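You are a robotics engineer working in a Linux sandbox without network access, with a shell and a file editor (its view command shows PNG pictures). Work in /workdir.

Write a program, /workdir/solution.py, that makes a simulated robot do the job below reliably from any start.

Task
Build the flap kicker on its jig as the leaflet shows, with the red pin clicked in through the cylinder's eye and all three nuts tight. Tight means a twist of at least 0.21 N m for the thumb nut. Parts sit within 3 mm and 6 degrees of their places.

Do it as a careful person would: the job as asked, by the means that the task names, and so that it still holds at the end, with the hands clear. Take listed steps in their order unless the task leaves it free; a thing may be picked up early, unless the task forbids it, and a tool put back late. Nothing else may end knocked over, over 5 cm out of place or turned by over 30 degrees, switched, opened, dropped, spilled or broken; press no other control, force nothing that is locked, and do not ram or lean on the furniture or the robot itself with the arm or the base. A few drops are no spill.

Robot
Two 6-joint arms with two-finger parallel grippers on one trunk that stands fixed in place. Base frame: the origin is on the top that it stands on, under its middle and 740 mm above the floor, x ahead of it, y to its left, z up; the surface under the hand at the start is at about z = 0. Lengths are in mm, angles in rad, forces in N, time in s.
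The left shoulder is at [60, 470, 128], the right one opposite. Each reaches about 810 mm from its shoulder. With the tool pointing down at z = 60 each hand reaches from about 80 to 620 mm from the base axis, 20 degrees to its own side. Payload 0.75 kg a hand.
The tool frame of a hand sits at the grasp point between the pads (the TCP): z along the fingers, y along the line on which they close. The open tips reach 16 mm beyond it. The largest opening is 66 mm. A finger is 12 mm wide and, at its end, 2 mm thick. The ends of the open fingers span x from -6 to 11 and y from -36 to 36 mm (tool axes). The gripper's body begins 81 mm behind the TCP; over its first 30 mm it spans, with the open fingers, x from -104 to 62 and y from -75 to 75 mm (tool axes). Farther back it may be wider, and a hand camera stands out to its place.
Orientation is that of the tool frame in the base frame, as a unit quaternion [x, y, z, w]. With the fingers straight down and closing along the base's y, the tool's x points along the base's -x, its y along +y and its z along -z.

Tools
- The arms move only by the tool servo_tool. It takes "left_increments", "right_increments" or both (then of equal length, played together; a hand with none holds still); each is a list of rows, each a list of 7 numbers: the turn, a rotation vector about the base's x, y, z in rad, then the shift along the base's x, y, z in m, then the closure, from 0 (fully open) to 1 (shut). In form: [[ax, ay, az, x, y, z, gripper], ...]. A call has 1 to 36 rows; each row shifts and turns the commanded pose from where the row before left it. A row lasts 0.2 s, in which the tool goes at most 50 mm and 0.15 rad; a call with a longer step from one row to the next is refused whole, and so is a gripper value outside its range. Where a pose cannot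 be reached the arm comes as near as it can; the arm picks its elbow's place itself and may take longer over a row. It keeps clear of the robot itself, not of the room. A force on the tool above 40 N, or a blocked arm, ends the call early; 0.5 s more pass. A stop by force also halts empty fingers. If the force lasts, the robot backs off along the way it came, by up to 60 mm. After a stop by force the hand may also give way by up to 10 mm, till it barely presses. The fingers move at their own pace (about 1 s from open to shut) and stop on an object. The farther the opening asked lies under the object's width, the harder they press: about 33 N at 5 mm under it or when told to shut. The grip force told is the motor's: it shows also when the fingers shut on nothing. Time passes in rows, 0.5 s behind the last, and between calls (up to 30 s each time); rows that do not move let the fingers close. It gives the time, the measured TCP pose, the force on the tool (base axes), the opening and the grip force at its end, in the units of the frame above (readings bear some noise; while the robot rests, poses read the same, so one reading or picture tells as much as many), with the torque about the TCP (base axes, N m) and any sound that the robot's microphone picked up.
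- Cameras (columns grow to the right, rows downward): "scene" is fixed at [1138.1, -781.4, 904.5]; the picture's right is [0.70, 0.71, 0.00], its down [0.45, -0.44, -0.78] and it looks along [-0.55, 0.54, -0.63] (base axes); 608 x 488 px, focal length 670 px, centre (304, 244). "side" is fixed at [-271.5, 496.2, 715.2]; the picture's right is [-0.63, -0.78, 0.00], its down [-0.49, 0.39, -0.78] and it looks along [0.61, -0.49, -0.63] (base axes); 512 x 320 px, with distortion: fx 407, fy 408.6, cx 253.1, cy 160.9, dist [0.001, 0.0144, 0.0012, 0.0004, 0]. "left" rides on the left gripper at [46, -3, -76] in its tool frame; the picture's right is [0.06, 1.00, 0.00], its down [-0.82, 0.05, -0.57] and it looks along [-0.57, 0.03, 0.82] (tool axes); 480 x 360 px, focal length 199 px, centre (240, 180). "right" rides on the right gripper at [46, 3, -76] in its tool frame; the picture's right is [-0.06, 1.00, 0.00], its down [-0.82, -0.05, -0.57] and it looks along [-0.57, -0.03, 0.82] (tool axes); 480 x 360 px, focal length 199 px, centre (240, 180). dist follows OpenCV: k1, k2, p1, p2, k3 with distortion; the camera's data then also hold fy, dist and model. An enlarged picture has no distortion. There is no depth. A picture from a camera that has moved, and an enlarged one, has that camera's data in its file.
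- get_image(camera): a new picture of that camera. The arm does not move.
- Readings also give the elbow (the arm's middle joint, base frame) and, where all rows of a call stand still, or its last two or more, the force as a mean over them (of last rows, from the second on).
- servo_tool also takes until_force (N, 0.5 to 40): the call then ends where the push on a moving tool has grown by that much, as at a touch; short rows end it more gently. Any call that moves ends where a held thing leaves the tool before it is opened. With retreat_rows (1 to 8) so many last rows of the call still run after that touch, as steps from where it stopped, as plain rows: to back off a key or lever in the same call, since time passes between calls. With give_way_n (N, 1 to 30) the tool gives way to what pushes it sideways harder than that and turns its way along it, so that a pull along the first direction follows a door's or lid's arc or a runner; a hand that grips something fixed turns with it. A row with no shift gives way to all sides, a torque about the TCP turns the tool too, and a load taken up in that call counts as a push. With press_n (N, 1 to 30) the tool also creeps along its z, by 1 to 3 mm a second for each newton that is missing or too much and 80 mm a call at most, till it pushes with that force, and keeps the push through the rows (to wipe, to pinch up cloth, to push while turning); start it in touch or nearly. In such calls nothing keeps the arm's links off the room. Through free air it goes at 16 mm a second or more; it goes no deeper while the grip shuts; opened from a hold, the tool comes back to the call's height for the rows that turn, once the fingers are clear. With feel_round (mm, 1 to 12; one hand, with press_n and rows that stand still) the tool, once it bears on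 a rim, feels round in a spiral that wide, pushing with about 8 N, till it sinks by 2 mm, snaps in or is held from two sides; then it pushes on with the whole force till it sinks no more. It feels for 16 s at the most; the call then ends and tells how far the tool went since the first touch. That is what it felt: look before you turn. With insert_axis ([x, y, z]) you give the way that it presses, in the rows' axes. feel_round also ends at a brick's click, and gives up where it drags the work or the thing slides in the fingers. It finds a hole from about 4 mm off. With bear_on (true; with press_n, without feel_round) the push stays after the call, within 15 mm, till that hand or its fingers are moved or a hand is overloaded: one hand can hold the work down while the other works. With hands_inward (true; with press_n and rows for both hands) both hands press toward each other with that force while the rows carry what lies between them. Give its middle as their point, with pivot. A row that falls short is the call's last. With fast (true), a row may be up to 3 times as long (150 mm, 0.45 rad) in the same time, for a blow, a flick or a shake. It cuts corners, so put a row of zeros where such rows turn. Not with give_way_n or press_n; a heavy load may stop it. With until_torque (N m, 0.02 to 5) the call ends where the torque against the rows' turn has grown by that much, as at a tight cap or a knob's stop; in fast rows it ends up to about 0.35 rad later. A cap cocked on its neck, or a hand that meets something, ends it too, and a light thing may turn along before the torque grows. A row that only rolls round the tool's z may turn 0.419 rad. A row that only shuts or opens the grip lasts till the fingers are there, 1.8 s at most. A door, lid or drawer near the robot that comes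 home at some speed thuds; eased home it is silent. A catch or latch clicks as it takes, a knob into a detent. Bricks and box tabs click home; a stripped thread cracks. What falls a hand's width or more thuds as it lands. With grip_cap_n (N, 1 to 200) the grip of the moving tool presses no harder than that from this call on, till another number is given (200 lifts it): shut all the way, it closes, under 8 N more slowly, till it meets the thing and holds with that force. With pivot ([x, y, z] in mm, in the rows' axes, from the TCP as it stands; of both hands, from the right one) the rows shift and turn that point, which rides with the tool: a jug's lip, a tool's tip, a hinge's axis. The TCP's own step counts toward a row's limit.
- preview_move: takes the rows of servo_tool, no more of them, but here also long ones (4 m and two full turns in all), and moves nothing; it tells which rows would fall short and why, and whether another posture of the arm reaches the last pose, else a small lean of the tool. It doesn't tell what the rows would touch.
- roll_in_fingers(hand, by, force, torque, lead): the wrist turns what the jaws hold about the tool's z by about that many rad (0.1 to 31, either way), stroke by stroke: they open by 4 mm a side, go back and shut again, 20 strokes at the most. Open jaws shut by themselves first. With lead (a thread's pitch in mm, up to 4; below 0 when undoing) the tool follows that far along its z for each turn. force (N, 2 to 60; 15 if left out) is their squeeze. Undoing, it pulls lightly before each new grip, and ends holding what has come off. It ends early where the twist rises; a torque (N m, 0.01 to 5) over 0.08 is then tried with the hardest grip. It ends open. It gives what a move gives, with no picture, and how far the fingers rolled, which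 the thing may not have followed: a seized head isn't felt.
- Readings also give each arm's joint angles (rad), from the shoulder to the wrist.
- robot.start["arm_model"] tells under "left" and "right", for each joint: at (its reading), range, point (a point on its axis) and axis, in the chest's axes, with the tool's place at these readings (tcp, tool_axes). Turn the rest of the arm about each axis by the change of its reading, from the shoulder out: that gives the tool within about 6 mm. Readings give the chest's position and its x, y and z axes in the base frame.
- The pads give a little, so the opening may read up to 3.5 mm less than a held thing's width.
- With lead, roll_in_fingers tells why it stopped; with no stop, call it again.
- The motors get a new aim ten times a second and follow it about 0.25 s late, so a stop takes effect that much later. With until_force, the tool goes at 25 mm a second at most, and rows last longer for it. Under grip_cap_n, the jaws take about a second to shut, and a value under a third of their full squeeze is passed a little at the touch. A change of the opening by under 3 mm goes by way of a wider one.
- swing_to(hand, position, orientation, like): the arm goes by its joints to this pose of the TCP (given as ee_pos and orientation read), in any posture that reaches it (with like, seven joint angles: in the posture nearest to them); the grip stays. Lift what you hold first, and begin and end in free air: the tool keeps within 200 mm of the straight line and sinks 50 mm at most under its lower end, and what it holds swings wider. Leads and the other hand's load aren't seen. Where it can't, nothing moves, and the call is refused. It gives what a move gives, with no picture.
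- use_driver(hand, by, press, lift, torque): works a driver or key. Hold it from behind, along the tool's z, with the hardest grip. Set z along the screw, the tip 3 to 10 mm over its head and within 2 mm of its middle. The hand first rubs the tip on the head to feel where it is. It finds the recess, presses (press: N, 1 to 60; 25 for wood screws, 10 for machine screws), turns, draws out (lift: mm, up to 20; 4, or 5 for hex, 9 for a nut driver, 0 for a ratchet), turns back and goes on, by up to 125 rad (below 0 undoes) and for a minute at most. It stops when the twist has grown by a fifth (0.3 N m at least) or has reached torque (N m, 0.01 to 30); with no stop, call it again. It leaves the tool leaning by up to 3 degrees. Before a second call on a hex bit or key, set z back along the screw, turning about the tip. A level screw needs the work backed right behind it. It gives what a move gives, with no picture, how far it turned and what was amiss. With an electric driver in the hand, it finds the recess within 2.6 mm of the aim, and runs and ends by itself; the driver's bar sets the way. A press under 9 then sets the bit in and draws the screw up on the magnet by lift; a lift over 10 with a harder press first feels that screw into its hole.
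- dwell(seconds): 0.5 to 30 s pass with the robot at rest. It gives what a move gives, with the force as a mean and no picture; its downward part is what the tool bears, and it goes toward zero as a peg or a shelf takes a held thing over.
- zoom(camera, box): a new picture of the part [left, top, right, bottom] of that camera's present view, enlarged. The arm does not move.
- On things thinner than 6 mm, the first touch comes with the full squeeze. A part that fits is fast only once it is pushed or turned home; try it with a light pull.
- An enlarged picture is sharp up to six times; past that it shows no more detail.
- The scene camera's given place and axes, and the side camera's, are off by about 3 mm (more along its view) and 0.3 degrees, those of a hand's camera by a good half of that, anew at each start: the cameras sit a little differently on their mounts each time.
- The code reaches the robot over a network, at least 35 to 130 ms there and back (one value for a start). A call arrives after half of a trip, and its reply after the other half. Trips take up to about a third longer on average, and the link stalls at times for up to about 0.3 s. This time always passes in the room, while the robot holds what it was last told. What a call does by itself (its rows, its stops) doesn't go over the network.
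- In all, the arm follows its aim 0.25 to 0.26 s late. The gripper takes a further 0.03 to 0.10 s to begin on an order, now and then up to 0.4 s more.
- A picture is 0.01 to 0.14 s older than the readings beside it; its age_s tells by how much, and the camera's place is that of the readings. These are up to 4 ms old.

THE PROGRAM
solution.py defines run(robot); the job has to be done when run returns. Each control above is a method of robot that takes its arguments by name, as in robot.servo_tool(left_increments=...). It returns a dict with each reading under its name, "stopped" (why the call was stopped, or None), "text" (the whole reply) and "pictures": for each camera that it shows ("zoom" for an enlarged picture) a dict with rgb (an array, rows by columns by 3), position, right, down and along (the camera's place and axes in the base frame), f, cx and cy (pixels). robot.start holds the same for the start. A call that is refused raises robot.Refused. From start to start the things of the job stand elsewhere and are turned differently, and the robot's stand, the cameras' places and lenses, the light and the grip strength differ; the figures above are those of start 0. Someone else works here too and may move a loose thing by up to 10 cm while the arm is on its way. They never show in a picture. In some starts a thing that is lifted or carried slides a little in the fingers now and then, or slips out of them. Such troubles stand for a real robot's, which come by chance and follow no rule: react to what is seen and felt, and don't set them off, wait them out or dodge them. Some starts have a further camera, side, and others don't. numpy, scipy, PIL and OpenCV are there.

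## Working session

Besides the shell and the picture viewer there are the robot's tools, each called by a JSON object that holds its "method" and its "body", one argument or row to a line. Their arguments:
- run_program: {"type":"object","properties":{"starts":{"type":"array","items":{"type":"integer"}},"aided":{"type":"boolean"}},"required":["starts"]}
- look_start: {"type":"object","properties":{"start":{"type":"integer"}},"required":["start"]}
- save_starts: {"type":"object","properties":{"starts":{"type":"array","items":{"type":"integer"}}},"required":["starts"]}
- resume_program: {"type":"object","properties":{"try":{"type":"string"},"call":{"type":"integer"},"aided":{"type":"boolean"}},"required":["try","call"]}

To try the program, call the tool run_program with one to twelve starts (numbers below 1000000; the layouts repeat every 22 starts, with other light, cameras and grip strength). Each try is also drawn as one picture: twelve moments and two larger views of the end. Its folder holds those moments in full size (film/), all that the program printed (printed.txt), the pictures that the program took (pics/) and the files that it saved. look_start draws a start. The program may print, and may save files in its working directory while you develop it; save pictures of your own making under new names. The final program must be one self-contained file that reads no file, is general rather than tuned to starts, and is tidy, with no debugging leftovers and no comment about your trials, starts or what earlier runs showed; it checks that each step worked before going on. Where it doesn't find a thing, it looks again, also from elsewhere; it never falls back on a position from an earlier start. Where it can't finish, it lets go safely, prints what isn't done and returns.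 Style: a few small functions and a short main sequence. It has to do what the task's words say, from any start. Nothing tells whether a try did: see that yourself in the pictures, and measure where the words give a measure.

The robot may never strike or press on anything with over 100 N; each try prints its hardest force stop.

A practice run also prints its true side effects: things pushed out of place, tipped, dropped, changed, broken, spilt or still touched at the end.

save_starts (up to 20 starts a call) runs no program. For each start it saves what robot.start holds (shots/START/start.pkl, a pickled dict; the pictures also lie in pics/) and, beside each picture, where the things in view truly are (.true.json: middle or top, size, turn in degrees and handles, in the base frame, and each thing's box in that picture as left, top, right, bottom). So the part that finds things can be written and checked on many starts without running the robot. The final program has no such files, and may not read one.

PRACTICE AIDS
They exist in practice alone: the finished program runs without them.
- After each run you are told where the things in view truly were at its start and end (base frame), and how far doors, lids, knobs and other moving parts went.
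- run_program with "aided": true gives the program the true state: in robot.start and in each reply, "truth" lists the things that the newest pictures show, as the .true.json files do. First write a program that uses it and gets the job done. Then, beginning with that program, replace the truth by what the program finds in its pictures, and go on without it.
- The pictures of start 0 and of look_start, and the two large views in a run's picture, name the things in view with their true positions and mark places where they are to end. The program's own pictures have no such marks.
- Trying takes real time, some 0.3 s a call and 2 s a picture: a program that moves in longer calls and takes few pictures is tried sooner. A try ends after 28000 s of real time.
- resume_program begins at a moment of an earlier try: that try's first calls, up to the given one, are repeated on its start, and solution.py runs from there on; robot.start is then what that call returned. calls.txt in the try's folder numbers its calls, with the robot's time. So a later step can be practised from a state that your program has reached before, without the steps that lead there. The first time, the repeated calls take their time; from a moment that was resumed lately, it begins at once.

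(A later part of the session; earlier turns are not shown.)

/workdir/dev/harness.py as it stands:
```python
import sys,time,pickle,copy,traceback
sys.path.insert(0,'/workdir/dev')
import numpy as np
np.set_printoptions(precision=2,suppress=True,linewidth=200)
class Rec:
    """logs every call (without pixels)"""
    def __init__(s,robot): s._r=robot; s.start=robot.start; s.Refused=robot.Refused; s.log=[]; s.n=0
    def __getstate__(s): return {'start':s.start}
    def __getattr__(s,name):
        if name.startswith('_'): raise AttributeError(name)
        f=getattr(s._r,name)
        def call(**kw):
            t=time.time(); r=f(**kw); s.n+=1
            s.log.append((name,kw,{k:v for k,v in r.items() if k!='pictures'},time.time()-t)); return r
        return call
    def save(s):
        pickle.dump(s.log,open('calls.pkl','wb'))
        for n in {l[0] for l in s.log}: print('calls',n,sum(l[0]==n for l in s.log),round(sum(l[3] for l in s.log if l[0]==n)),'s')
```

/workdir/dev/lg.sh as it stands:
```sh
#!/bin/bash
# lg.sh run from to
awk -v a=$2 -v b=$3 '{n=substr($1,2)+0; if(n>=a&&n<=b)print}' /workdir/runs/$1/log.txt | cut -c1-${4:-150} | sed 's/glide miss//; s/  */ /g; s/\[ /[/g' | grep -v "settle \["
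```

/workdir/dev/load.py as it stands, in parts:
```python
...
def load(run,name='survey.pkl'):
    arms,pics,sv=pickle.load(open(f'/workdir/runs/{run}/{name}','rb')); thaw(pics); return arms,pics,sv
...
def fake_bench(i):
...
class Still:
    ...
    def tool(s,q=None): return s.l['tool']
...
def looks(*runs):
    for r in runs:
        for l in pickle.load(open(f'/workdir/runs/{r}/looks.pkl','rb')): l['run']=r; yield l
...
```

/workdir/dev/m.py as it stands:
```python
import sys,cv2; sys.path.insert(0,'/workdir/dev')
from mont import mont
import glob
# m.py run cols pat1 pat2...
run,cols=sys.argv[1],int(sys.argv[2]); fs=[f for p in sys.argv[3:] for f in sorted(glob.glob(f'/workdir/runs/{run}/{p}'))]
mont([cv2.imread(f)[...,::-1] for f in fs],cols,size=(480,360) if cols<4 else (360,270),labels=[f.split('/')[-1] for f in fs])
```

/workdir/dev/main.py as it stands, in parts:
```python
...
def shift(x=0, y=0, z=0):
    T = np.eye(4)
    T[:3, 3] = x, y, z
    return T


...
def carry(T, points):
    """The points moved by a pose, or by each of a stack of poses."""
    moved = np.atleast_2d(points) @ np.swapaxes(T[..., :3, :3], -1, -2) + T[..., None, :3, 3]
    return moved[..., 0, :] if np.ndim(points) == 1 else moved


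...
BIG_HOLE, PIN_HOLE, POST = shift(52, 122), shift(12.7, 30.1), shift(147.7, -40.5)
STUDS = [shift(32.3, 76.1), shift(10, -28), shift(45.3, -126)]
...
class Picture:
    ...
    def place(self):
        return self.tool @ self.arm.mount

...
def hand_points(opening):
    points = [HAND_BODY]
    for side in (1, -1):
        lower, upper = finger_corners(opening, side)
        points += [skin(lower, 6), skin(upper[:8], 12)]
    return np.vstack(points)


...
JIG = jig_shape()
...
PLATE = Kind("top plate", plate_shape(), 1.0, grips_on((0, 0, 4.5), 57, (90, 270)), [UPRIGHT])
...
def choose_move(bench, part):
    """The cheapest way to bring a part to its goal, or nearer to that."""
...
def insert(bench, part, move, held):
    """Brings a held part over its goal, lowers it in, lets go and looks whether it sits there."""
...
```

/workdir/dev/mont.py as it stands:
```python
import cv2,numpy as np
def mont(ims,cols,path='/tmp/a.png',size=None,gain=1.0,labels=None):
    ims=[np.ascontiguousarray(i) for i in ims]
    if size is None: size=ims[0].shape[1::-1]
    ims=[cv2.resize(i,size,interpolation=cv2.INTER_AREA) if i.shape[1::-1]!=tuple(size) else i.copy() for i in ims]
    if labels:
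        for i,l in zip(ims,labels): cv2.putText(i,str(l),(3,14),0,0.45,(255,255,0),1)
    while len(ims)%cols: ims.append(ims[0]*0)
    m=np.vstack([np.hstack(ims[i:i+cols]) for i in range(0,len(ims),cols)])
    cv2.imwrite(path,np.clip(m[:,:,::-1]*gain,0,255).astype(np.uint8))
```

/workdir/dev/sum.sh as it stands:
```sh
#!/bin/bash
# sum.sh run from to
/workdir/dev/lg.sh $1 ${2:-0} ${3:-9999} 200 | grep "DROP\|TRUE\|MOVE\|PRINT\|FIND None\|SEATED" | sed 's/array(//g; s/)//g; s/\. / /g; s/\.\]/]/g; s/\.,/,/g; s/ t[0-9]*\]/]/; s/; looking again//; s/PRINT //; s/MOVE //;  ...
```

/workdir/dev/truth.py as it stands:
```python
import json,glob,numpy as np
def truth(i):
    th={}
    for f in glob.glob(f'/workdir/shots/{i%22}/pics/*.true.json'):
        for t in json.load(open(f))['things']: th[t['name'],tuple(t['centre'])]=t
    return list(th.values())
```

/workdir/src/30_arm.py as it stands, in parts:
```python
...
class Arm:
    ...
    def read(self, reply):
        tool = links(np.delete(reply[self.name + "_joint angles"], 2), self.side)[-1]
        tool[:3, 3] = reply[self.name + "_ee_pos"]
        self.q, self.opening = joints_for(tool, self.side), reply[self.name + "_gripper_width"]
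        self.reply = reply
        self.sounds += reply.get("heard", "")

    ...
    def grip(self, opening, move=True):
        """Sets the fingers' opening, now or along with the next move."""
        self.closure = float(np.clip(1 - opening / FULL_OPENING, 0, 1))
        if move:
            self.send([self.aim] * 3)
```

```bash
cd /workdir; cat /tmp/mc[01].txt | awk '{n=gsub(/>/,">"); k=$4" "$5" "n; c[k]++} END{for(k in c) print k,c[k]}' | sort | tr '\n' ';'; echo; cat /tmp/mc[01].txt | grep '\*' | cut -c4- | head -40; cat > /tmp/t.py <<'EOF'
exec(open('/workdir/dev/load.py').read())
b=fake_bench(13); p=b.parts[4]
for q in b.parts[:4]: q.pose=q.home
l=[l for l in looks('025_start13') if l['n']==564][0]; p.pose=l['out'][0]
for n in range(5):
    m=choose_move(b,p); print(m.arm.name,m.grip.width,m.place[:3,3].round(),m.place[2,:3].round(1),m.final); p.pose=m.place
    if m.final: break
EOF
python3 /tmp/t.py
```

```text
bush rest0 1 8;bush rest1 1 10;bush rest2 1 9;cylinder rest0 1 10;cylinder rest1 2 6;cylinder rest2 2 17;finger rest0 1 4;finger rest1 1 3;finger rest1 2 6;finger rest2 1 2;finger rest2 2 4;finger rest3 1 3;finger rest3 2 2;finger rest4 2 5;finger rest4 3 1;nut rest0 1 28;nut rest0 2 2;nut rest1 1 21;nut rest1 2 3;nut rest2 2 25;nut rest2 3 2;nut rest3 1 23;nut rest3 2 2;pin rest0 1 32;pin rest0 2 5;roller rest0 1 12;roller rest1 1 14;sleeve rest0 1 19;sleeve rest1 1 21;sleeve rest1 2 1;
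0 L17 pin rest0 [ 52. 398.]  Lw18* 23>65 4 s
9 L8 nut rest3 [-126.  412.]  Lw29* 41>0 Rw29 5>5 3 s
14 L3 nut rest2 [-120.   -4.]  Rw29* 40>50 Lw29 10>10 Lw29 25>65 14 s
19 L11 finger rest1 [219. -82.]  Rw43* 35>55 3 s
21 L6 nut rest1 [139. 384.]  Lw29* 38>55 3 s
26 L17 finger rest2 [-113. -194.]  Rw18* 42>55 Rw8 5>5 2 s
32 L17 sleeve rest1 [-46.  48.]  Lw19* 30>60 6 s
37 L3 nut rest2 [-207.  169.]  Lw29* 40>50 Lw29 40>50 7 s
38 L4 finger rest1 [  54. -214.]  Rw43* 25>65 2 s
42 L1 nut rest2 [356. 368.]  Lw29* 40>50 Lw29 29>65 8 s
47 L1 nut rest2 [237. 239.]  Lw29* 35>55 Lw29 29>65 8 s
50 L15 nut rest2 [126. 316.]  Lw29* 40>50 Lw29 40>50 10 s
55 L19 nut rest2 [211.  73.]  Lw29* 40>52 Lw29 29>65 9 s
62 L8 pin rest0 [191. 139.]  Rw18* 40>45 3 s
72 L19 nut rest2 [251. -68.]  Rw29* 40>52 Lw29 42>50 7 s
77 L1 nut rest2 [316. 310.]  Lw29* 40>50 Lw29 29>65 7 s
82 L14 nut rest2 [163. 372.]  Lw29* 40>50 Lw29 40>50 6 s
92 L8 pin rest0 [187.  92.]  Lw8* 13>13 Lw18 28>55 4 s
93 L19 nut rest2 [226. 214.]  Lw29* 40>50 Lw29 35>55 7 s
98 L6 nut rest2 [198. 396.]  Lw29* 40>50 Lw29 40>50 5 s
101 L6 nut rest2 [200. 398.]  Lw29* 40>50 Lw29 40>50 5 s
110 L11 nut rest2 [288. 121.]  Lw29* 35>55 Lw29 18>10 Rw29 25>65 14 s
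118 L7 nut rest2 [ 80. 318.]  Lw29* 40>52 Rw29 25>65 9 s
119 L8 nut rest2 [327. 294.]  Lw29* 40>52 Lw29 29>65 8 s
153 L13 nut rest2 [237. 138.]  Lw29* 40>50 Rw29 42>50 7 s
157 L0 sleeve rest1 [-132.   17.]  Lw19* 16>5 Lw19 40>50 14 s
170 L15 nut rest2 [ 62. 504.]  Lw29* 40>50 Lw29 40>50 7 s
176 L4 nut rest2 [-131.  329.]  Lw29* 40>50 Lw29 35>55 9 s
180 L4 cylinder rest1 [ 207. -158.]  Rw26* 25>42 Rw26 5>5 6 s
181 L13 nut rest3 [405. 260.]  Lw29* 28>30 3 s
199 L8 pin rest0 [257. 102.]  Lw18* 31>55 5 s
204 L14 cylinder rest2 [ -31. -453.]  Rw26* 40>51 Rw26 0>0 11 s
205 L10 nut rest2 [254. 104.]  Lw29* 40>52 Lw29 29>65 9 s
206 L10 nut rest2 [248. -92.]  Rw29* 40>50 Lw29 45>45 9 s
210 L5 nut rest2 [161. 438.]  Lw29* 40>50 Lw29 40>50 5 s
220 L15 nut rest2 [239. 114.]  Rw29* 40>50 Lw29 35>55 6 s
223 L6 nut rest2 [313. 305.]  Lw29* 40>50 Lw29 38>55 6 s
226 L17 pin rest0 [154. 307.]  Lw18* 15>2 Rw18 23>60 5 s
238 L13 finger rest1 [262.  78.]  Rw43 30>30 Rw8* 50>40 4 s
256 L8 nut rest2 [309. 295.]  Lw29* 40>50 Lw29 38>55 6 s
right 17.5 [-134.   -6.   22.] [1. 0. 0.] False
right 17.5 [-99.  11.  22.] [1. 0. 0.] False
right 17.5 [ 27. -76.  30.] [0. 0. 1.] True
```

```bash
cd /workdir; cp dev/lab.py solution.py
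```

```text
(no output)
```

{"method": "run_program", "body": {
  "starts": [13,14,17,18,19,1],
  "aided": true
}}

```text
start 13: the program ran to its end; ended at 1048 s after 597 calls; force stops 0; side effects: none; picture: runs/027_start13/film.png
truly, at the start (base frame, mm): spacer sleeve middle [304.0, -267.0, 13.0], turned -173.0 degrees; spacer sleeve middle [355.0, -234.0, 13.0], turned -3.0 degrees; pivot bush middle [165.0, -274.0, 20.0], turned 88.0 degrees; flap finger middle [480.0, -30.0, 13.0], turned 61.0 degrees; nose roller middle [92.0, -84.0, 12.0], turned -130.0 degrees; air cylinder middle [468.0, -194.0, 18.0], turned 106.0 degrees; cheek plate middle [283.0, 206.0, 22.0], turned -5.0 degrees; lock pin middle [197.0, 83.0, 7.0], turned -17.0 degrees; thumb nut middle [621.0, 219.0, 9.0], turned 10.0 degrees; thumb nut middle [457.0, 329.0, 9.0], turned -152.0 degrees; thumb nut middle [463.0, 55.0, 9.0], turned 81.0 degrees; plywood rest middle [283.0, 209.0, 9.0], turned -95.0 degrees; pin block middle [250.0, 335.0, 17.0], turned -90.0 degrees; leaflet middle [649.0, -81.0, 133.0], turned -93.0 degrees
truly, at the end (base frame, mm): 
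The flap kicker is built.
calls 597 t 1048.4

start 14: the program ran to its end; ended at 1251 s after 711 calls; force stops 0; side effects: none; picture: runs/027_start14/film.png
truly, at the start (base frame, mm): spacer sleeve middle [115.0, -248.0, 13.0], turned 157.0 degrees; spacer sleeve middle [416.0, -367.0, 13.0], turned -174.0 degrees; pivot bush middle [490.0, -356.0, 20.0], turned 87.0 degrees; flap finger middle [473.0, -15.0, 13.0], turned 6.0 degrees; nose roller middle [50.0, -119.0, 12.0], turned -133.0 degrees; air cylinder middle [247.0, -467.0, 18.0], turned -107.0 degrees; cheek plate middle [352.0, 189.0, 22.0], turned 1.0 degrees; lock pin middle [159.0, 314.0, 7.0], turned -79.0 degrees; thumb nut middle [383.0, 315.0, 9.0], turned -30.0 degrees; thumb nut middle [104.0, 213.0, 9.0], turned 13.0 degrees; thumb nut middle [368.0, 366.0, 9.0], turned -87.0 degrees; plywood rest middle [352.0, 192.0, 9.0], turned -89.0 degrees; pin block middle [250.0, 335.0, 17.0], turned -90.0 degrees; leaflet middle [637.0, 65.0, 133.0], turned -88.0 degrees
truly, at the end (base frame, mm): spacer sleeve middle [288.0, 26.0, 43.0], turned 127.0 degrees; spacer sleeve middle [265.0, -77.0, 43.0], turned -120.0 degrees; pivot bush middle [308.0, 72.0, 43.0], turned -45.0 degrees; flap finger middle [255.0, -135.0, 43.0], turned -71.0 degrees; nose roller middle [300.0, -176.0, 42.0], turned 58.0 degrees; air cylinder middle [337.0, -56.0, 47.0], turned -28.0 degrees; cheek plate middle [282.0, -50.0, 60.0], turned -90.0 degrees; lock pin middle [268.0, -20.0, 49.0], turned -45.0 degrees; thumb nut middle [300.0, -176.0, 80.0], turned -31.0 degrees; thumb nut middle [287.0, 26.0, 80.0], turned 102.0 degrees; thumb nut middle [265.0, -78.0, 80.0], turned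 -109.0 degrees; pin block middle [251.0, 335.0, 17.0], turned -89.0 degrees; plywood rest middle [352.0, 192.0, 9.0], turned -89.0 degrees
The flap kicker is built.
calls 711 t 1250.6

start 17: the program ran to its end; ended at 1309 s after 686 calls; force stops 0; side effects: none; picture: runs/027_start17/film.png
truly, at the start (base frame, mm): spacer sleeve middle [210.0, -31.0, 13.0], turned -18.0 degrees; spacer sleeve middle [251.0, -465.0, 13.0], turned 90.0 degrees; pivot bush middle [306.0, -364.0, 20.0], turned 149.0 degrees; flap finger middle [162.0, -252.0, 13.0], turned 4.0 degrees; nose roller middle [530.0, -266.0, 12.0], turned 147.0 degrees; air cylinder middle [436.0, -377.0, 18.0], turned -156.0 degrees; cheek plate middle [341.0, 186.0, 22.0], turned 3.0 degrees; lock pin middle [330.0, 317.0, 7.0], turned 177.0 degrees; thumb nut middle [597.0, 198.0, 9.0], turned 21.0 degrees; thumb nut middle [139.0, 25.0, 9.0], turned -64.0 degrees; thumb nut middle [510.0, 319.0, 9.0], turned 13.0 degrees; plywood rest middle [341.0, 189.0, 9.0], turned -87.0 degrees; pin block middle [250.0, 335.0, 17.0], turned -90.0 degrees; leaflet middle [687.0, -62.0, 133.0], turned -90.0 degrees
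truly, at the end (base frame, mm): spacer sleeve middle [288.0, 26.0, 43.0], turned 57.0 degrees; spacer sleeve middle [265.0, -77.0, 43.0], turned 19.0 degrees; pivot bush middle [308.0, 72.0, 43.0], turned 60.0 degrees; flap finger middle [256.0, -135.0, 43.0], turned -70.0 degrees; nose roller middle [300.0, -176.0, 42.0], turned 111.0 degrees; air cylinder middle [337.0, -57.0, 47.0], turned -28.0 degrees; cheek plate middle [282.0, -50.0, 60.0], turned -90.0 degrees; lock pin middle [268.0, -20.0, 49.0], turned 118.0 degrees; thumb nut middle [265.0, -78.0, 80.0], turned -28.0 degrees; thumb nut middle [300.0, -176.0, 80.0], turned -35.0 degrees; thumb nut middle [287.0, 26.0, 80.0], turned -75.0 degrees; pin block middle [250.0, 335.0, 17.0], turned -90.0 degrees; plywood rest middle [341.0, 189.0, 9.0], turned -87.0 degrees
The flap kicker is built.
calls 686 t 1308.8

start 18: the program ran to its end; ended at 1167 s after 642 calls; force stops 0; side effects: none; picture: runs/027_start18/film.png
truly, at the start (base frame, mm): spacer sleeve middle [127.0, -133.0, 13.0], turned -154.0 degrees; spacer sleeve middle [481.0, -482.0, 13.0], turned 9.0 degrees; pivot bush middle [193.0, -304.0, 20.0], turned -26.0 degrees; flap finger middle [259.0, -491.0, 13.0], turned -37.0 degrees; nose roller middle [455.0, -391.0, 12.0], turned -36.0 degrees; air cylinder middle [361.0, -422.0, 18.0], turned -80.0 degrees; cheek plate middle [302.0, 106.0, 22.0], turned 2.0 degrees; lock pin middle [429.0, 310.0, 7.0], turned -160.0 degrees; thumb nut middle [366.0, 323.0, 9.0], turned -2.0 degrees; thumb nut middle [545.0, 268.0, 9.0], turned 176.0 degrees; thumb nut middle [364.0, 202.0, 9.0], turned -95.0 degrees; plywood rest middle [302.0, 109.0, 9.0], turned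 -88.0 degrees; pin block middle [250.0, 235.0, 17.0], turned -90.0 degrees; leaflet middle [629.0, -202.0, 133.0], turned -88.0 degrees
truly, at the end (base frame, mm): spacer sleeve middle [287.0, -73.0, 43.0], turned -148.0 degrees; spacer sleeve middle [265.0, -178.0, 43.0], turned 44.0 degrees; pivot bush middle [307.0, -28.0, 43.0], turned 120.0 degrees; flap finger middle [256.0, -235.0, 43.0], turned -70.0 degrees; nose roller middle [301.0, -276.0, 42.0], turned -63.0 degrees; air cylinder middle [337.0, -157.0, 47.0], turned -28.0 degrees; cheek plate middle [282.0, -150.0, 60.0], turned -90.0 degrees; lock pin middle [268.0, -120.0, 49.0], turned -29.0 degrees; thumb nut middle [265.0, -178.0, 80.0], turned -73.0 degrees; thumb nut middle [287.0, -74.0, 80.0], turned -138.0 degrees; thumb nut middle [300.0, -276.0, 80.0], turned -137.0 degrees; pin block middle [250.0, 235.0, 17.0], turned -90.0 degrees; plywood rest middle [302.0, 110.0, 9.0], turned -88.0 degrees
The flap kicker is built.
calls 642 t 1167.3

start 19: the program ran to its end; ended at 1655 s after 968 calls; force stops 0; side effects: none; picture: runs/027_start19/film.png
truly, at the start (base frame, mm): spacer sleeve middle [451.0, -295.0, 13.0], turned 115.0 degrees; spacer sleeve middle [262.0, -328.0, 13.0], turned -12.0 degrees; pivot bush middle [358.0, -187.0, 20.0], turned 73.0 degrees; flap finger middle [456.0, -118.0, 13.0], turned 0.0 degrees; nose roller middle [493.0, -223.0, 12.0], turned -97.0 degrees; air cylinder middle [210.0, -269.0, 18.0], turned 88.0 degrees; cheek plate middle [308.0, 332.0, 22.0], turned -1.0 degrees; lock pin middle [126.0, 102.0, 7.0], turned 138.0 degrees; thumb nut middle [83.0, 182.0, 9.0], turned 100.0 degrees; thumb nut middle [480.0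, 58.0, 9.0], turned -52.0 degrees; thumb nut middle [428.0, 236.0, 9.0], turned -22.0 degrees; plywood rest middle [308.0, 335.0, 9.0], turned -91.0 degrees; pin block middle [250.0, 435.0, 17.0], turned -90.0 degrees; leaflet middle [656.0, 15.0, 133.0], turned -88.0 degrees
truly, at the end (base frame, mm): spacer sleeve middle [288.0, 125.0, 43.0], turned 32.0 degrees; spacer sleeve middle [265.0, 22.0, 43.0], turned 79.0 degrees; pivot bush middle [308.0, 172.0, 43.0], turned -45.0 degrees; flap finger middle [256.0, -35.0, 43.0], turned -70.0 degrees; nose roller middle [301.0, -75.0, 42.0], turned -84.0 degrees; air cylinder middle [337.0, 43.0, 47.0], turned -28.0 degrees; cheek plate middle [282.0, 50.0, 60.0], turned -90.0 degrees; lock pin middle [268.0, 80.0, 49.0], turned 129.0 degrees; thumb nut middle [287.0, 126.0, 80.0], turned 163.0 degrees; thumb nut middle [300.0, -76.0, 80.0], turned 15.0 degrees; thumb nut middle [265.0, 22.0, 80.0], turned -3.0 degrees; pin block middle [250.0, 435.0, 17.0], turned -90.0 degrees; plywood rest middle [308.0, 335.0, 9.0], turned -91.0 degrees
The flap kicker is built.
calls 968 t 1654.8

start 1: the program ran to its end; ended at 1379 s after 740 calls; force stops 0; side effects: none; picture: runs/027_start1/film.png
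truly, at the start (base frame, mm): spacer sleeve middle [237.0, -518.0, 13.0], turned -155.0 degrees; spacer sleeve middle [277.0, -392.0, 13.0], turned -18.0 degrees; pivot bush middle [102.0, -145.0, 20.0], turned -73.0 degrees; flap finger middle [416.0, -137.0, 13.0], turned -3.0 degrees; nose roller middle [162.0, -242.0, 12.0], turned -23.0 degrees; air cylinder middle [379.0, -374.0, 18.0], turned 67.0 degrees; cheek plate middle [307.0, 147.0, 22.0], turned -13.0 degrees; lock pin middle [419.0, 314.0, 7.0], turned 158.0 degrees; thumb nut middle [527.0, 226.0, 9.0], turned -133.0 degrees; thumb nut middle [123.0, -14.0, 9.0], turned 49.0 degrees; thumb nut middle [9.0, 292.0, 9.0], turned 20.0 degrees; plywood rest middle [307.0, 150.0, 9.0], turned -103.0 degrees; pin block middle [200.0, 285.0, 17.0], turned -90.0 degrees; leaflet middle [604.0, -31.0, 133.0], turned -88.0 degrees
truly, at the end (base frame, mm): spacer sleeve middle [215.0, -128.0, 43.0], turned -85.0 degrees; spacer sleeve middle [238.0, -24.0, 43.0], turned 75.0 degrees; pivot bush middle [258.0, 22.0, 43.0], turned -15.0 degrees; flap finger middle [205.0, -186.0, 43.0], turned -71.0 degrees; nose roller middle [250.0, -226.0, 42.0], turned -54.0 degrees; air cylinder middle [287.0, -106.0, 47.0], turned -28.0 degrees; cheek plate middle [232.0, -99.0, 60.0], turned -90.0 degrees; lock pin middle [218.0, -70.0, 49.0], turned -63.0 degrees; thumb nut middle [215.0, -128.0, 80.0], turned 148.0 degrees; thumb nut middle [237.0, -24.0, 80.0], turned 119.0 degrees; thumb nut middle [250.0, -226.0, 80.0], turned -176.0 degrees; pin block middle [200.0, 285.0, 17.0], turned -90.0 degrees; plywood rest middle [307.0, 150.0, 9.0], turned -103.0 degrees
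The flap kicker is built.
calls 740 t 1378.9
```

```bash
cd /workdir; for s in 13 14 17 18 19 1; do echo "== $s"; dev/sum.sh 027_start$s | grep -v "DROP\|SEATED True\|TRUE\| tilt " | cut -c1-90 | tr '\n' ';'; echo; done; dev/sum.sh 027_start19 0 9999 150 | awk '/nut/{f=1} f' | head -60
```

```text
== 13
[560] the right arm was stopped: stopped in row 1 (right hand: the held thing left the too;
== 14
[128] the bush does not go in;
== 17
[132] the bush does not go in;[193] SEATED False None;[392] no hand can bring the cylinder to its place;[404] no hand can bring the cylinder to its place;
== 18
[307] no hand can bring the cylinder to its place;
== 19
[128] the bush does not go in;[368] FIND None;[380] FIND None;[392] FIND None;[394] FIND None;[423] FIND None;[452] the flap finger is not where it was;[485] the flap finger is not where it was;[517] the flap finger is not where it was;[547] FIND None;[559] FIND None;[585] FIND None;[617] the flap finger is not where it was;
== 1
[204] SEATED False None;[274] the flap finger is not where it was;[377] no hand can bring the cylinder to its place;[686] the fingers did not close on the nut;
[811] nut left tilt 0 0 [-173 132 0] [32 76 72] True
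[819] DROP nut 52
[836] TRUE [([-180, 134, 9], 116.0, 0, ([224, 5, 9], -52.0, 0, ([173, 184, 9], -22.0, 0] seen [-181 134 11] 0
[836] nut left tilt 0 0 [-181 134 -0] [32 76 72] True
[864] SEATED True 5.5
[864] nut left tilt 0 0 [172 187 0] [10 -28 72] True
[872] DROP nut 52
[887] TRUE [([32, 74, 80], 163.0, 0, ([224, 5, 9], -52.0, 0, ([154, 184, 9], -33.0, 0] seen [153 186 11] 0
[887] nut left tilt 0 0 [153 186 0] [10 -28 72] True
[906] SEATED True 5.7
[906] nut left tilt 15 15 [224 9 0] [45 -126 72] True
[914] DROP nut 33
[929] TRUE [([32, 74, 80], 163.0, 0, ([207, -50, 9], 33.0, 180, ([9, -30, 80], -3.0, 0] seen [209 -46 6] 180
[929] nut left tilt 35 55 [209 -46 17] [209 -35 14] False
[945] nut right tilt 35 55 [209 -35 14] [45 -126 72] True
[966] SEATED True 7.5
```

```bash
cd /workdir; dev/sum.sh 027_start19 40 180 150; dev/sum.sh 027_start19 300 700 150;  dev/sum.sh 027_start17 150 430 150; dev/sum.sh 027_start1 160 400 150
```

```text
[46] bush right tilt 35 35 [103 -237 0] [52 122 23] True
[56] DROP bush 34
[70] TRUE [([127, -241, 17], 78.0, 90] seen [128 -239 16] 90
[70] bush right tilt 45 45 [147 -243 16] [52 122 23] True
[128] the bush does not go in
[154] TRUE [([143, -241, 16], 123.0, 90] seen [145 -239 16] 90
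[154] bush right tilt 38 55 [162 -228 16] [52 122 23] True
[180] SEATED True 0.0
[180] sleeve right tilt 25 25 [194 -345 0] [32 76 30] True
[312] TRUE [] seen [233 -286 13] 0
[312] roller right tilt 0 0 [233 -286 0] [45 -126 30] True
[338] SEATED True 0.0
[338] flap finger right tilt 0 0 [200 -140 0] [27 -76 30] True
[346] DROP flap finger 57
[368] FIND None
[380] FIND None
[392] FIND None
[394] FIND None
[423] FIND None
[450] TRUE [] seen [138 157 36] 87
[450] flap finger left tilt 48 40 [141 169 18] [27 -76 30] True
[452] the flap finger is not where it was
[483] TRUE [] seen [140 159 36] 97
[483] flap finger left tilt 43 50 [140 145 20] [-124 18 9] False
[485] the flap finger is not where it was
[515] TRUE [] seen [162 254 27] 90
[515] flap finger left tilt 50 40 [158 266 10] [27 -76 30] True
[517] the flap finger is not where it was
[547] FIND None
[559] FIND None
[585] FIND None
[615] TRUE [] seen [159 -60 34] 84
[615] flap finger right tilt 12 5 [146 -78 34] [-157 -115 22] False
[617] the flap finger is not where it was
[638] TRUE [] seen [192 -150 19] 22
[638] flap finger right tilt 14 10 [186 -132 10] [27 -76 30] True
[660] SEATED True 0.0
[660] cylinder right tilt 8 8 [-49 -395 0] [13 30 29] True
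[668] DROP cylinder 59
[685] TRUE [] seen [-53 -300 29] 0
[685] cylinder right tilt 8 8 [-29 -394 0] [13 30 29] True
[156] TRUE [([1, -344, 16], 142.0, 90] seen [-3 -340 16] 90
[156] bush right tilt 40 50 [-15 -356 16] [52 122 23] True
[175] SEATED True 0.0
[175] sleeve left tilt 5 5 [-44 19 0] [32 76 30] True
[185] DROP sleeve 32
[193] SEATED False None
[202] TRUE [([-40, 15, 13], -4.0, 0, ([-2, -418, 13], 90.0, 0] seen [-48 19 13] 0
[202] sleeve right tilt 0 0 [-48 19 -0] [32 76 30] True
[228] SEATED True 0.0
[228] sleeve right tilt 5 5 [-7 -414 0] [10 -28 30] True
[236] DROP sleeve 39
[250] TRUE [([41, 73, 43], 58.0, 0, ([4, -401, 9], 132.0, 90] seen [1 -397 10] 94
[250] sleeve right tilt 39 55 [-8 -406 11] [10 -28 30] True
[277] SEATED True 0.0
[277] roller right tilt 0 0 [275 -215 0] [45 -126 30] True
[285] DROP roller 61
[298] TRUE [([255, -231, 17], 149.0, 90] seen [250 -225 18] 90
[298] roller right tilt 40 50 [243 -236 18] [45 -126 55] True
[324] SEATED True 0.0
[324] flap finger right tilt 5 5 [-96 -172 0] [27 -76 30] True
[332] DROP flap finger 66
[347] TRUE [([-96, -206, 13], 6.0, 0] seen [-103 -194 13] 0
[347] flap finger right tilt 5 5 [-105 -176 1] [27 -76 30] True
[368] SEATED True 0.0
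[368] cylinder right tilt 0 0 [249 -295 0] [13 30 29] True
[376] DROP cylinder 53
[392] TRUE [([169, -323, 18], -135.0, 0] seen [150 -334 -1] 180
[392] no hand can bring the cylinder to its place
[404] TRUE [([169, -323, 18], -135.0, 0] seen [150 -333 -1] 180
[404] no hand can bring the cylinder to its place
[416] TRUE [([169, -323, 18], -135.0, 0] seen [149 -333 30] 0
[416] cylinder right tilt 0 0 [216 -264 0] [13 30 29] True
[162] TRUE [([22, -416, 14], -161.0, 0, ([32, 80, 43], 75.0, 0] seen [17 -419 13] 0
[162] sleeve right tilt 5 5 [17 -419 -0] [10 -28 30] True
[188] SEATED True 0.0
[188] roller right tilt 5 5 [-44 -141 0] [45 -126 30] True
[196] DROP roller 31
[204] SEATED False None
[211] TRUE [([-71, -144, 17], -73.0, 90] seen [-74 -146 17] 90
[211] roller right tilt 40 50 [-62 -143 17] [45 -126 30] True
[237] SEATED True 0.0
[237] flap finger right tilt 0 0 [211 -8 0] [27 -76 30] True
[245] DROP flap finger 58
[272] TRUE [([206, -21, 10], 89.0, 90] seen [204 -44 39] 89
[272] flap finger right tilt 1 0 [192 -44 22] [-76 -9 9] False
[274] the flap finger is not where it was
[289] TRUE [([206, -21, 10], 89.0, 90] seen [205 -18 15] 90
[289] flap finger right tilt 26 26 [192 -2 23] [-123 173 22] False
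[304] flap finger right tilt 50 45 [-123 173 22] [27 -76 30] True
[325] SEATED True 0.0
[325] cylinder right tilt 0 0 [147 -345 0] [13 30 29] True
[333] DROP cylinder 53
[350] TRUE [([137, -246, 15], 22.0, 90] seen [148 -232 14] 90
[350] cylinder right tilt 20 40 [70 -296 14] [90 -310 7] False
[377] TRUE [([148, -252, 19], 45.0, 0] seen [160 -240 -1] 180
[377] no hand can bring the cylinder to its place
[391] TRUE [([148, -252, 19], 45.0, 0] seen [160 -241 29] 0
[391] cylinder right tilt 0 0 [92 -310 0] [13 30 29] True
```

```bash
cd /workdir; dev/lg.sh 027_start19 71 100 120 | cut -c1-110; ls runs/027_start19/v00[789]* runs/027_start19/v01[0-2]*
```

```text
[72 t167] see_loose found 0.98 rot [0. 0. -0.01] xyz [1.11 0.27 0.84]
[73 t169] approach [-2.2 0.3 -1.4] z 42.2 F [-4. -4. 3.]
[74 t170] approach [-0.8 0.7 -0.7] z 32.2 F [-3. -4. 2.]
[75 t172] approach [-0.5 0.6 -0.9] z 25.6 F [-3. -4. 3.]
[76 t173] grip 0 -> 32.6 32.9
[80 t185] see_held found 0.97 rot [-0. -0.07 0.01] xyz [0.44 -0.08 -0.27]
[81 t185] see_assembly found 0.95 rot [0.08 0.06 -0.02] xyz [-0.35 -0.12 1.65]
[82 t186] approach [1.6 -1.4 1. ] z 73.5 F [1. 1. 1.]
[83 t187] approach [1.3 1.2 2. ] z 69.4 F [2. 4. 4.]
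[84 t188] approach [2.1 0.6 5.8] z 68.7 F [2. 2. 4.]
[85 t189] lower [1.1 -1. 2. ] z 56.4 F [-1. -5. 5.]
[86 t190] lower [1.1 -0.8 7.4] z 56.3 F [-2. -10. 8.]
[87 t191] lower [1.1 -0.9 4.5] z 56.3 F [-4. -18. 5.]
[88 t195] WIGGLE [1.8 -0.8 4.9]
[89 t197] insert [-0.2 -3. -13.4] z 66.3 F [0. 2. -7.]
[90 t197] see_held found 0.97 rot [0.09 -1.63 0.11] xyz [-0.04 -0. -0.15]
[91 t197] see_assembly found 0.97 rot [-0. 0.01 -0.03] xyz [-0.15 0.13 -0.04]
[92 t199] approach [0.1 -2.2 -10.4] z 60.2 F [4. 12. -4.]
[93 t200] approach [0.8 -1.7 -3.9] z 61.6 F [0. -4. -0.]
[94 t200] approach [0.9 -1.6 0.6] z 61.6 F [-1. -7. -0.]
[95 t202] lower [2. 0.2 6.9] z 59.3 F [2. -4. 2.]
[96 t202] lower [1.7 0.1 3.3] z 58.1 F [-0. -4. -1.]
[97 t207] WIGGLE [1.1 -0.8 1.5]
[98 t208] lower [1.3 -0.7 7.6] z 56.4 F [-3. -11. 7.]
[99 t209] lower [1.4 -0.7 4.6] z 56.5 F [0. -6. -4.]
[100 t213] WIGGLE [0.6 -0.9 4.5]
runs/027_start19/v0072_see_loose.jpg
runs/027_start19/v0080_see_held.jpg
runs/027_start19/v0081_see_assembly.jpg
runs/027_start19/v0090_see_held.jpg
runs/027_start19/v0091_see_assembly.jpg
runs/027_start19/v0102_see_held.jpg
runs/027_start19/v0103_see_assembly.jpg
runs/027_start19/v0111_see_held.jpg
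runs/027_start19/v0112_see_assembly.jpg
runs/027_start19/v0120_see_held.jpg
runs/027_start19/v0121_see_assembly.jpg
```

```bash
cd /workdir; python3 dev/m.py 027_start19 3 'v0072*' 'v0080*' 'v0081*' 'v0090*' 'v0091*' 'v0180*'; dev/lg.sh 027_start19 155 181 120 | cut -c1-110; for s in 14 17; do dev/lg.sh 027_start$s 70 100 120 | grep -A9 -m1 see_assembly | cut -c1-110; done
```

```text
[157 t303] see_loose found 0.96 rot [0. -0.01 -0.63] xyz [0.91 0.09 0.08]
[158 t304] approach [-1.8 -0.2 -1.8] z 39.9 F [-3. -4. 2.]
[159 t306] approach [-0.2 1.2 1. ] z 30.7 F [-3. -2. 3.]
[160 t307] approach [-1.2 0.5 0. ] z 22.7 F [-3. -2. 3.]
[161 t309] grip 0 -> 33.2 33.0
[164 t318] see_held found 0.94 rot [-0.08 0.13 0.12] xyz [-0.63 -0.04 -0.47]
[165 t318] see_assembly found 0.95 rot [0.07 -0.04 0.03] xyz [0.25 -0.37 0.01]
[166 t320] approach [0.9 -0.8 1. ] z 74.8 F [0. 1. 1.]
[167 t321] approach [0.4 -0.1 0.6] z 69.4 F [2. 0. 2.]
[168 t322] approach [0.4 -0.2 -0.6] z 63.6 F [1. 1. 2.]
[169 t323] lower [0.9 0.2 3.5] z 59.3 F [-0. -4. 3.]
[170 t324] lower [1.3 0.7 9.1] z 59.3 F [-4. -15. 9.]
[171 t325] lower [1. 0.5 4.1] z 58.9 F [3. 10. -5.]
[172 t329] WIGGLE [0.3 -0.5 2.9]
[173 t330] lower [1.1 0.2 7.4] z 57.6 F [-4. -19. 6.]
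[174 t331] lower [1. 0.2 4.4] z 57.5 F [-2. -5. 5.]
[175 t335] WIGGLE [1. 0.8 1. ]
[176 t336] lower [1.2 0.7 3.8] z 54.0 F [-1. -7. 4.]
[177 t338] grip 47 -> 46.6 0.0
[178 t340] release [-0.4 0.6 0.1] z 84.5 F [3. 10. -4.]
[179 t342] grip 66 -> 66.3 0.0
[180 t342] <genexpr> found 0.95 rot [-0.12 0.15 0. ] xyz [1.02 -0.1 -0. ]
[180 t342] SEATED True 0.0
[180 t342] CHECKPOINT 1
[180 t342] MOVE sleeve right w 19 tilt 25 25 [194. -345. 0.] [32. 76. 30.] True
[80 t192] see_assembly found 0.96 rot [-0. -0.06 0.03] xyz [0.37 -0.31 -0.85]
[81 t193] approach [3.1 -0.3 0.5] z 73.6 F [1. 0. 1.]
[82 t194] approach [-0.4 0.6 2.3] z 70.4 F [1. 1. 2.]
[83 t196] approach [-1.8 1.2 -0.2] z 63.4 F [-2. 0. 1.]
[84 t197] lower [-1.5 1.2 4. ] z 59.0 F [-1. -2. 6.]
[85 t198] lower [-1.4 1.1 4.3] z 58.8 F [-4. -2. 5.]
[86 t202] WIGGLE [-1.4 1.4 4.3]
[87 t204] insert [-1.5 -1.3 -6.8] z 73.3 F [-0. 0. -7.]
[88 t204] see_held found 0.94 rot [0.1 0.81 -0.11] xyz [-0.06 -0.1 0.06]
[89 t204] see_assembly found 0.94 rot [0.04 -0.02 0.04] xyz [0.43 0.3 -1.25]
[80 t187] see_assembly found 0.98 rot [-0.11 -0.03 -0.05] xyz [-0.08 -0.42 0.5 ]
[81 t189] approach [-0.9 -0.4 -1.8] z 71.9 F [-1. 0. 1.]
[82 t190] approach [0.9 0.5 2.7] z 71.3 F [1. 2. 2.]
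[83 t191] approach [1.4 1.6 6.8] z 70.9 F [-1. -1. 6.]
[84 t192] lower [1.8 2.6 15.6] z 71.1 F [-4. -7. 16.]
[85 t194] lower [1.3 1.4 3.9] z 70.6 F [1. 4. -2.]
[86 t198] WIGGLE [-1.1 1.7 4.7]
[87 t200] insert [-2.4 -2. -8.9] z 71.9 F [1. 0. -6.]
[88 t200] see_held found 0.94 rot [0.06 -0.06 -0.07] xyz [-0.03 0.02 0.01]
[89 t200] see_assembly found 0.96 rot [-0.14 -0.03 -0.02] xyz [-0.2 -0.39 0.33]
```

View /tmp/a.png

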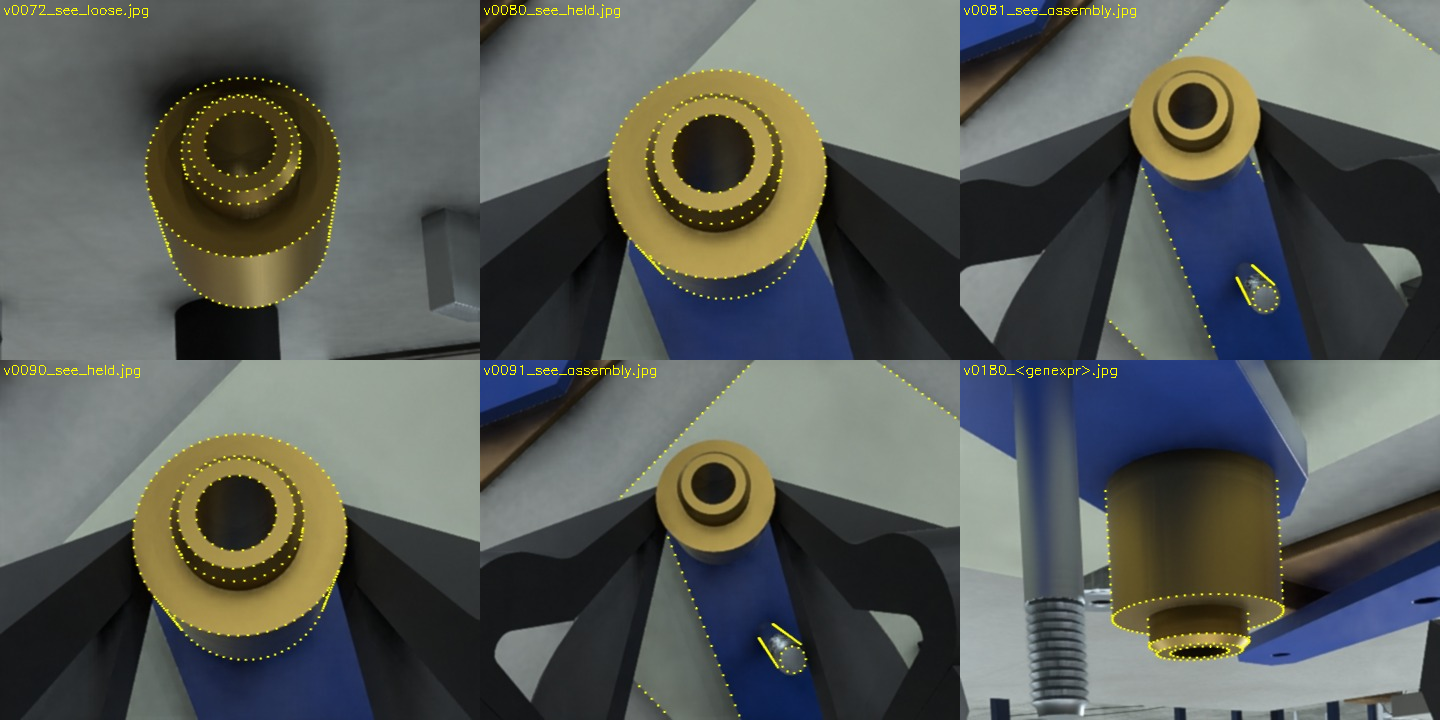

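```bash
cd /workdir; cat > /tmp/t.py <<'EOF'
exec(open('/workdir/dev/load.py').read())
for s,k in((19,86),(19,170),(14,85),(17,84)):
    d=pickle.load(open(f'/workdir/runs/027_start{s}/ck1.pkl','rb')); L=pickle.load(open(f'/workdir/runs/027_start{s}/calls.pkl','rb'))
    n,kw,r,t=L[k-1]; arm=[a for a in d['arms'] if a.name+'_increments' in kw][0]; arm.read(r); T=arm.tool()
    print(s,k,arm.name,T[:3,3].round(),T[:3,2].round(2),T[:3,0].round(2),arm.opening)
    print('   tops in tool',[carry(inv(T)@S,np.array([0,0,z])).round().tolist() for S,z in [(S,79.) for S in STUDS]+[(POST,52.)]])
    for nm,sh,U in [('scen%d'%i,sh,U) for i,(sh,U) in enumerate(d['scenery'])]+[('plate',PLATE.shape,d['parts'][6][0]),('jig',JIG,shift())]:
        H=hand_points(34); P=carry(inv(U)@T,H); g=np.min([(P@pl[:,:3].T+pl[:,3]).max(1) for pl in sh.planes],0)
        if g.min()<30: print('   ',nm,g.min().round(1),H[g.argmin()].round())
EOF
python3 /tmp/t.py; python3 - <<'EOF'
import sys,cv2,glob; sys.path.insert(0,'/workdir/dev')
from mont import mont
fs=[f for s,p in((14,'v0089*'),(14,'v0088*'),(17,'v0089*'),(17,'v0088*')) for f in glob.glob(f'/workdir/runs/027_start{s}/{p}')]
mont([cv2.imread(f)[...,::-1] for f in fs],2,size=(480,360),labels=[f[-30:] for f in fs])
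EOF
```

```text
19 86 right [ 47. 115.  56.] [ 0.51  0.5  -0.7 ] [0.5  0.5  0.71] 32.6
   tops in tool [[-10.0, 17.0, -43.0], [-73.0, 75.0, -106.0], [-105.0, 170.0, -137.0], [-31.0, 181.0, -24.0]]
    jig 1.2 [-21.  22. -35.]
19 170 right [ 48. 117.  59.] [ 0.59  0.58 -0.57] [-0.4  -0.4  -0.82] 33.2
   tops in tool [[7.0, -18.0, -44.0], [57.0, -76.0, -118.0], [82.0, -170.0, -154.0], [29.0, -182.0, -29.0]]
    jig 0.2 [ 21. -22. -35.]
14 85 right [ 51. 116.  59.] [-0.    0.77 -0.64] [-0.   -0.64 -0.77] 33.7
   tops in tool [[10.0, 18.0, -44.0], [77.0, 40.0, -124.0], [140.0, 5.0, -199.0], [105.0, -97.0, -116.0]]
    jig -0.1 [ 21.  22. -35.]
17 84 right [ 54. 119.  71.] [ 0.    0.78 -0.63] [-0.01 -0.63 -0.78] 33.3
   tops in tool [[21.0, 22.0, -38.0], [86.0, 43.0, -119.0], [147.0, 7.0, -196.0], [114.0, -95.0, -112.0]]
    jig -1.0 [ 21.  22. -35.]
```

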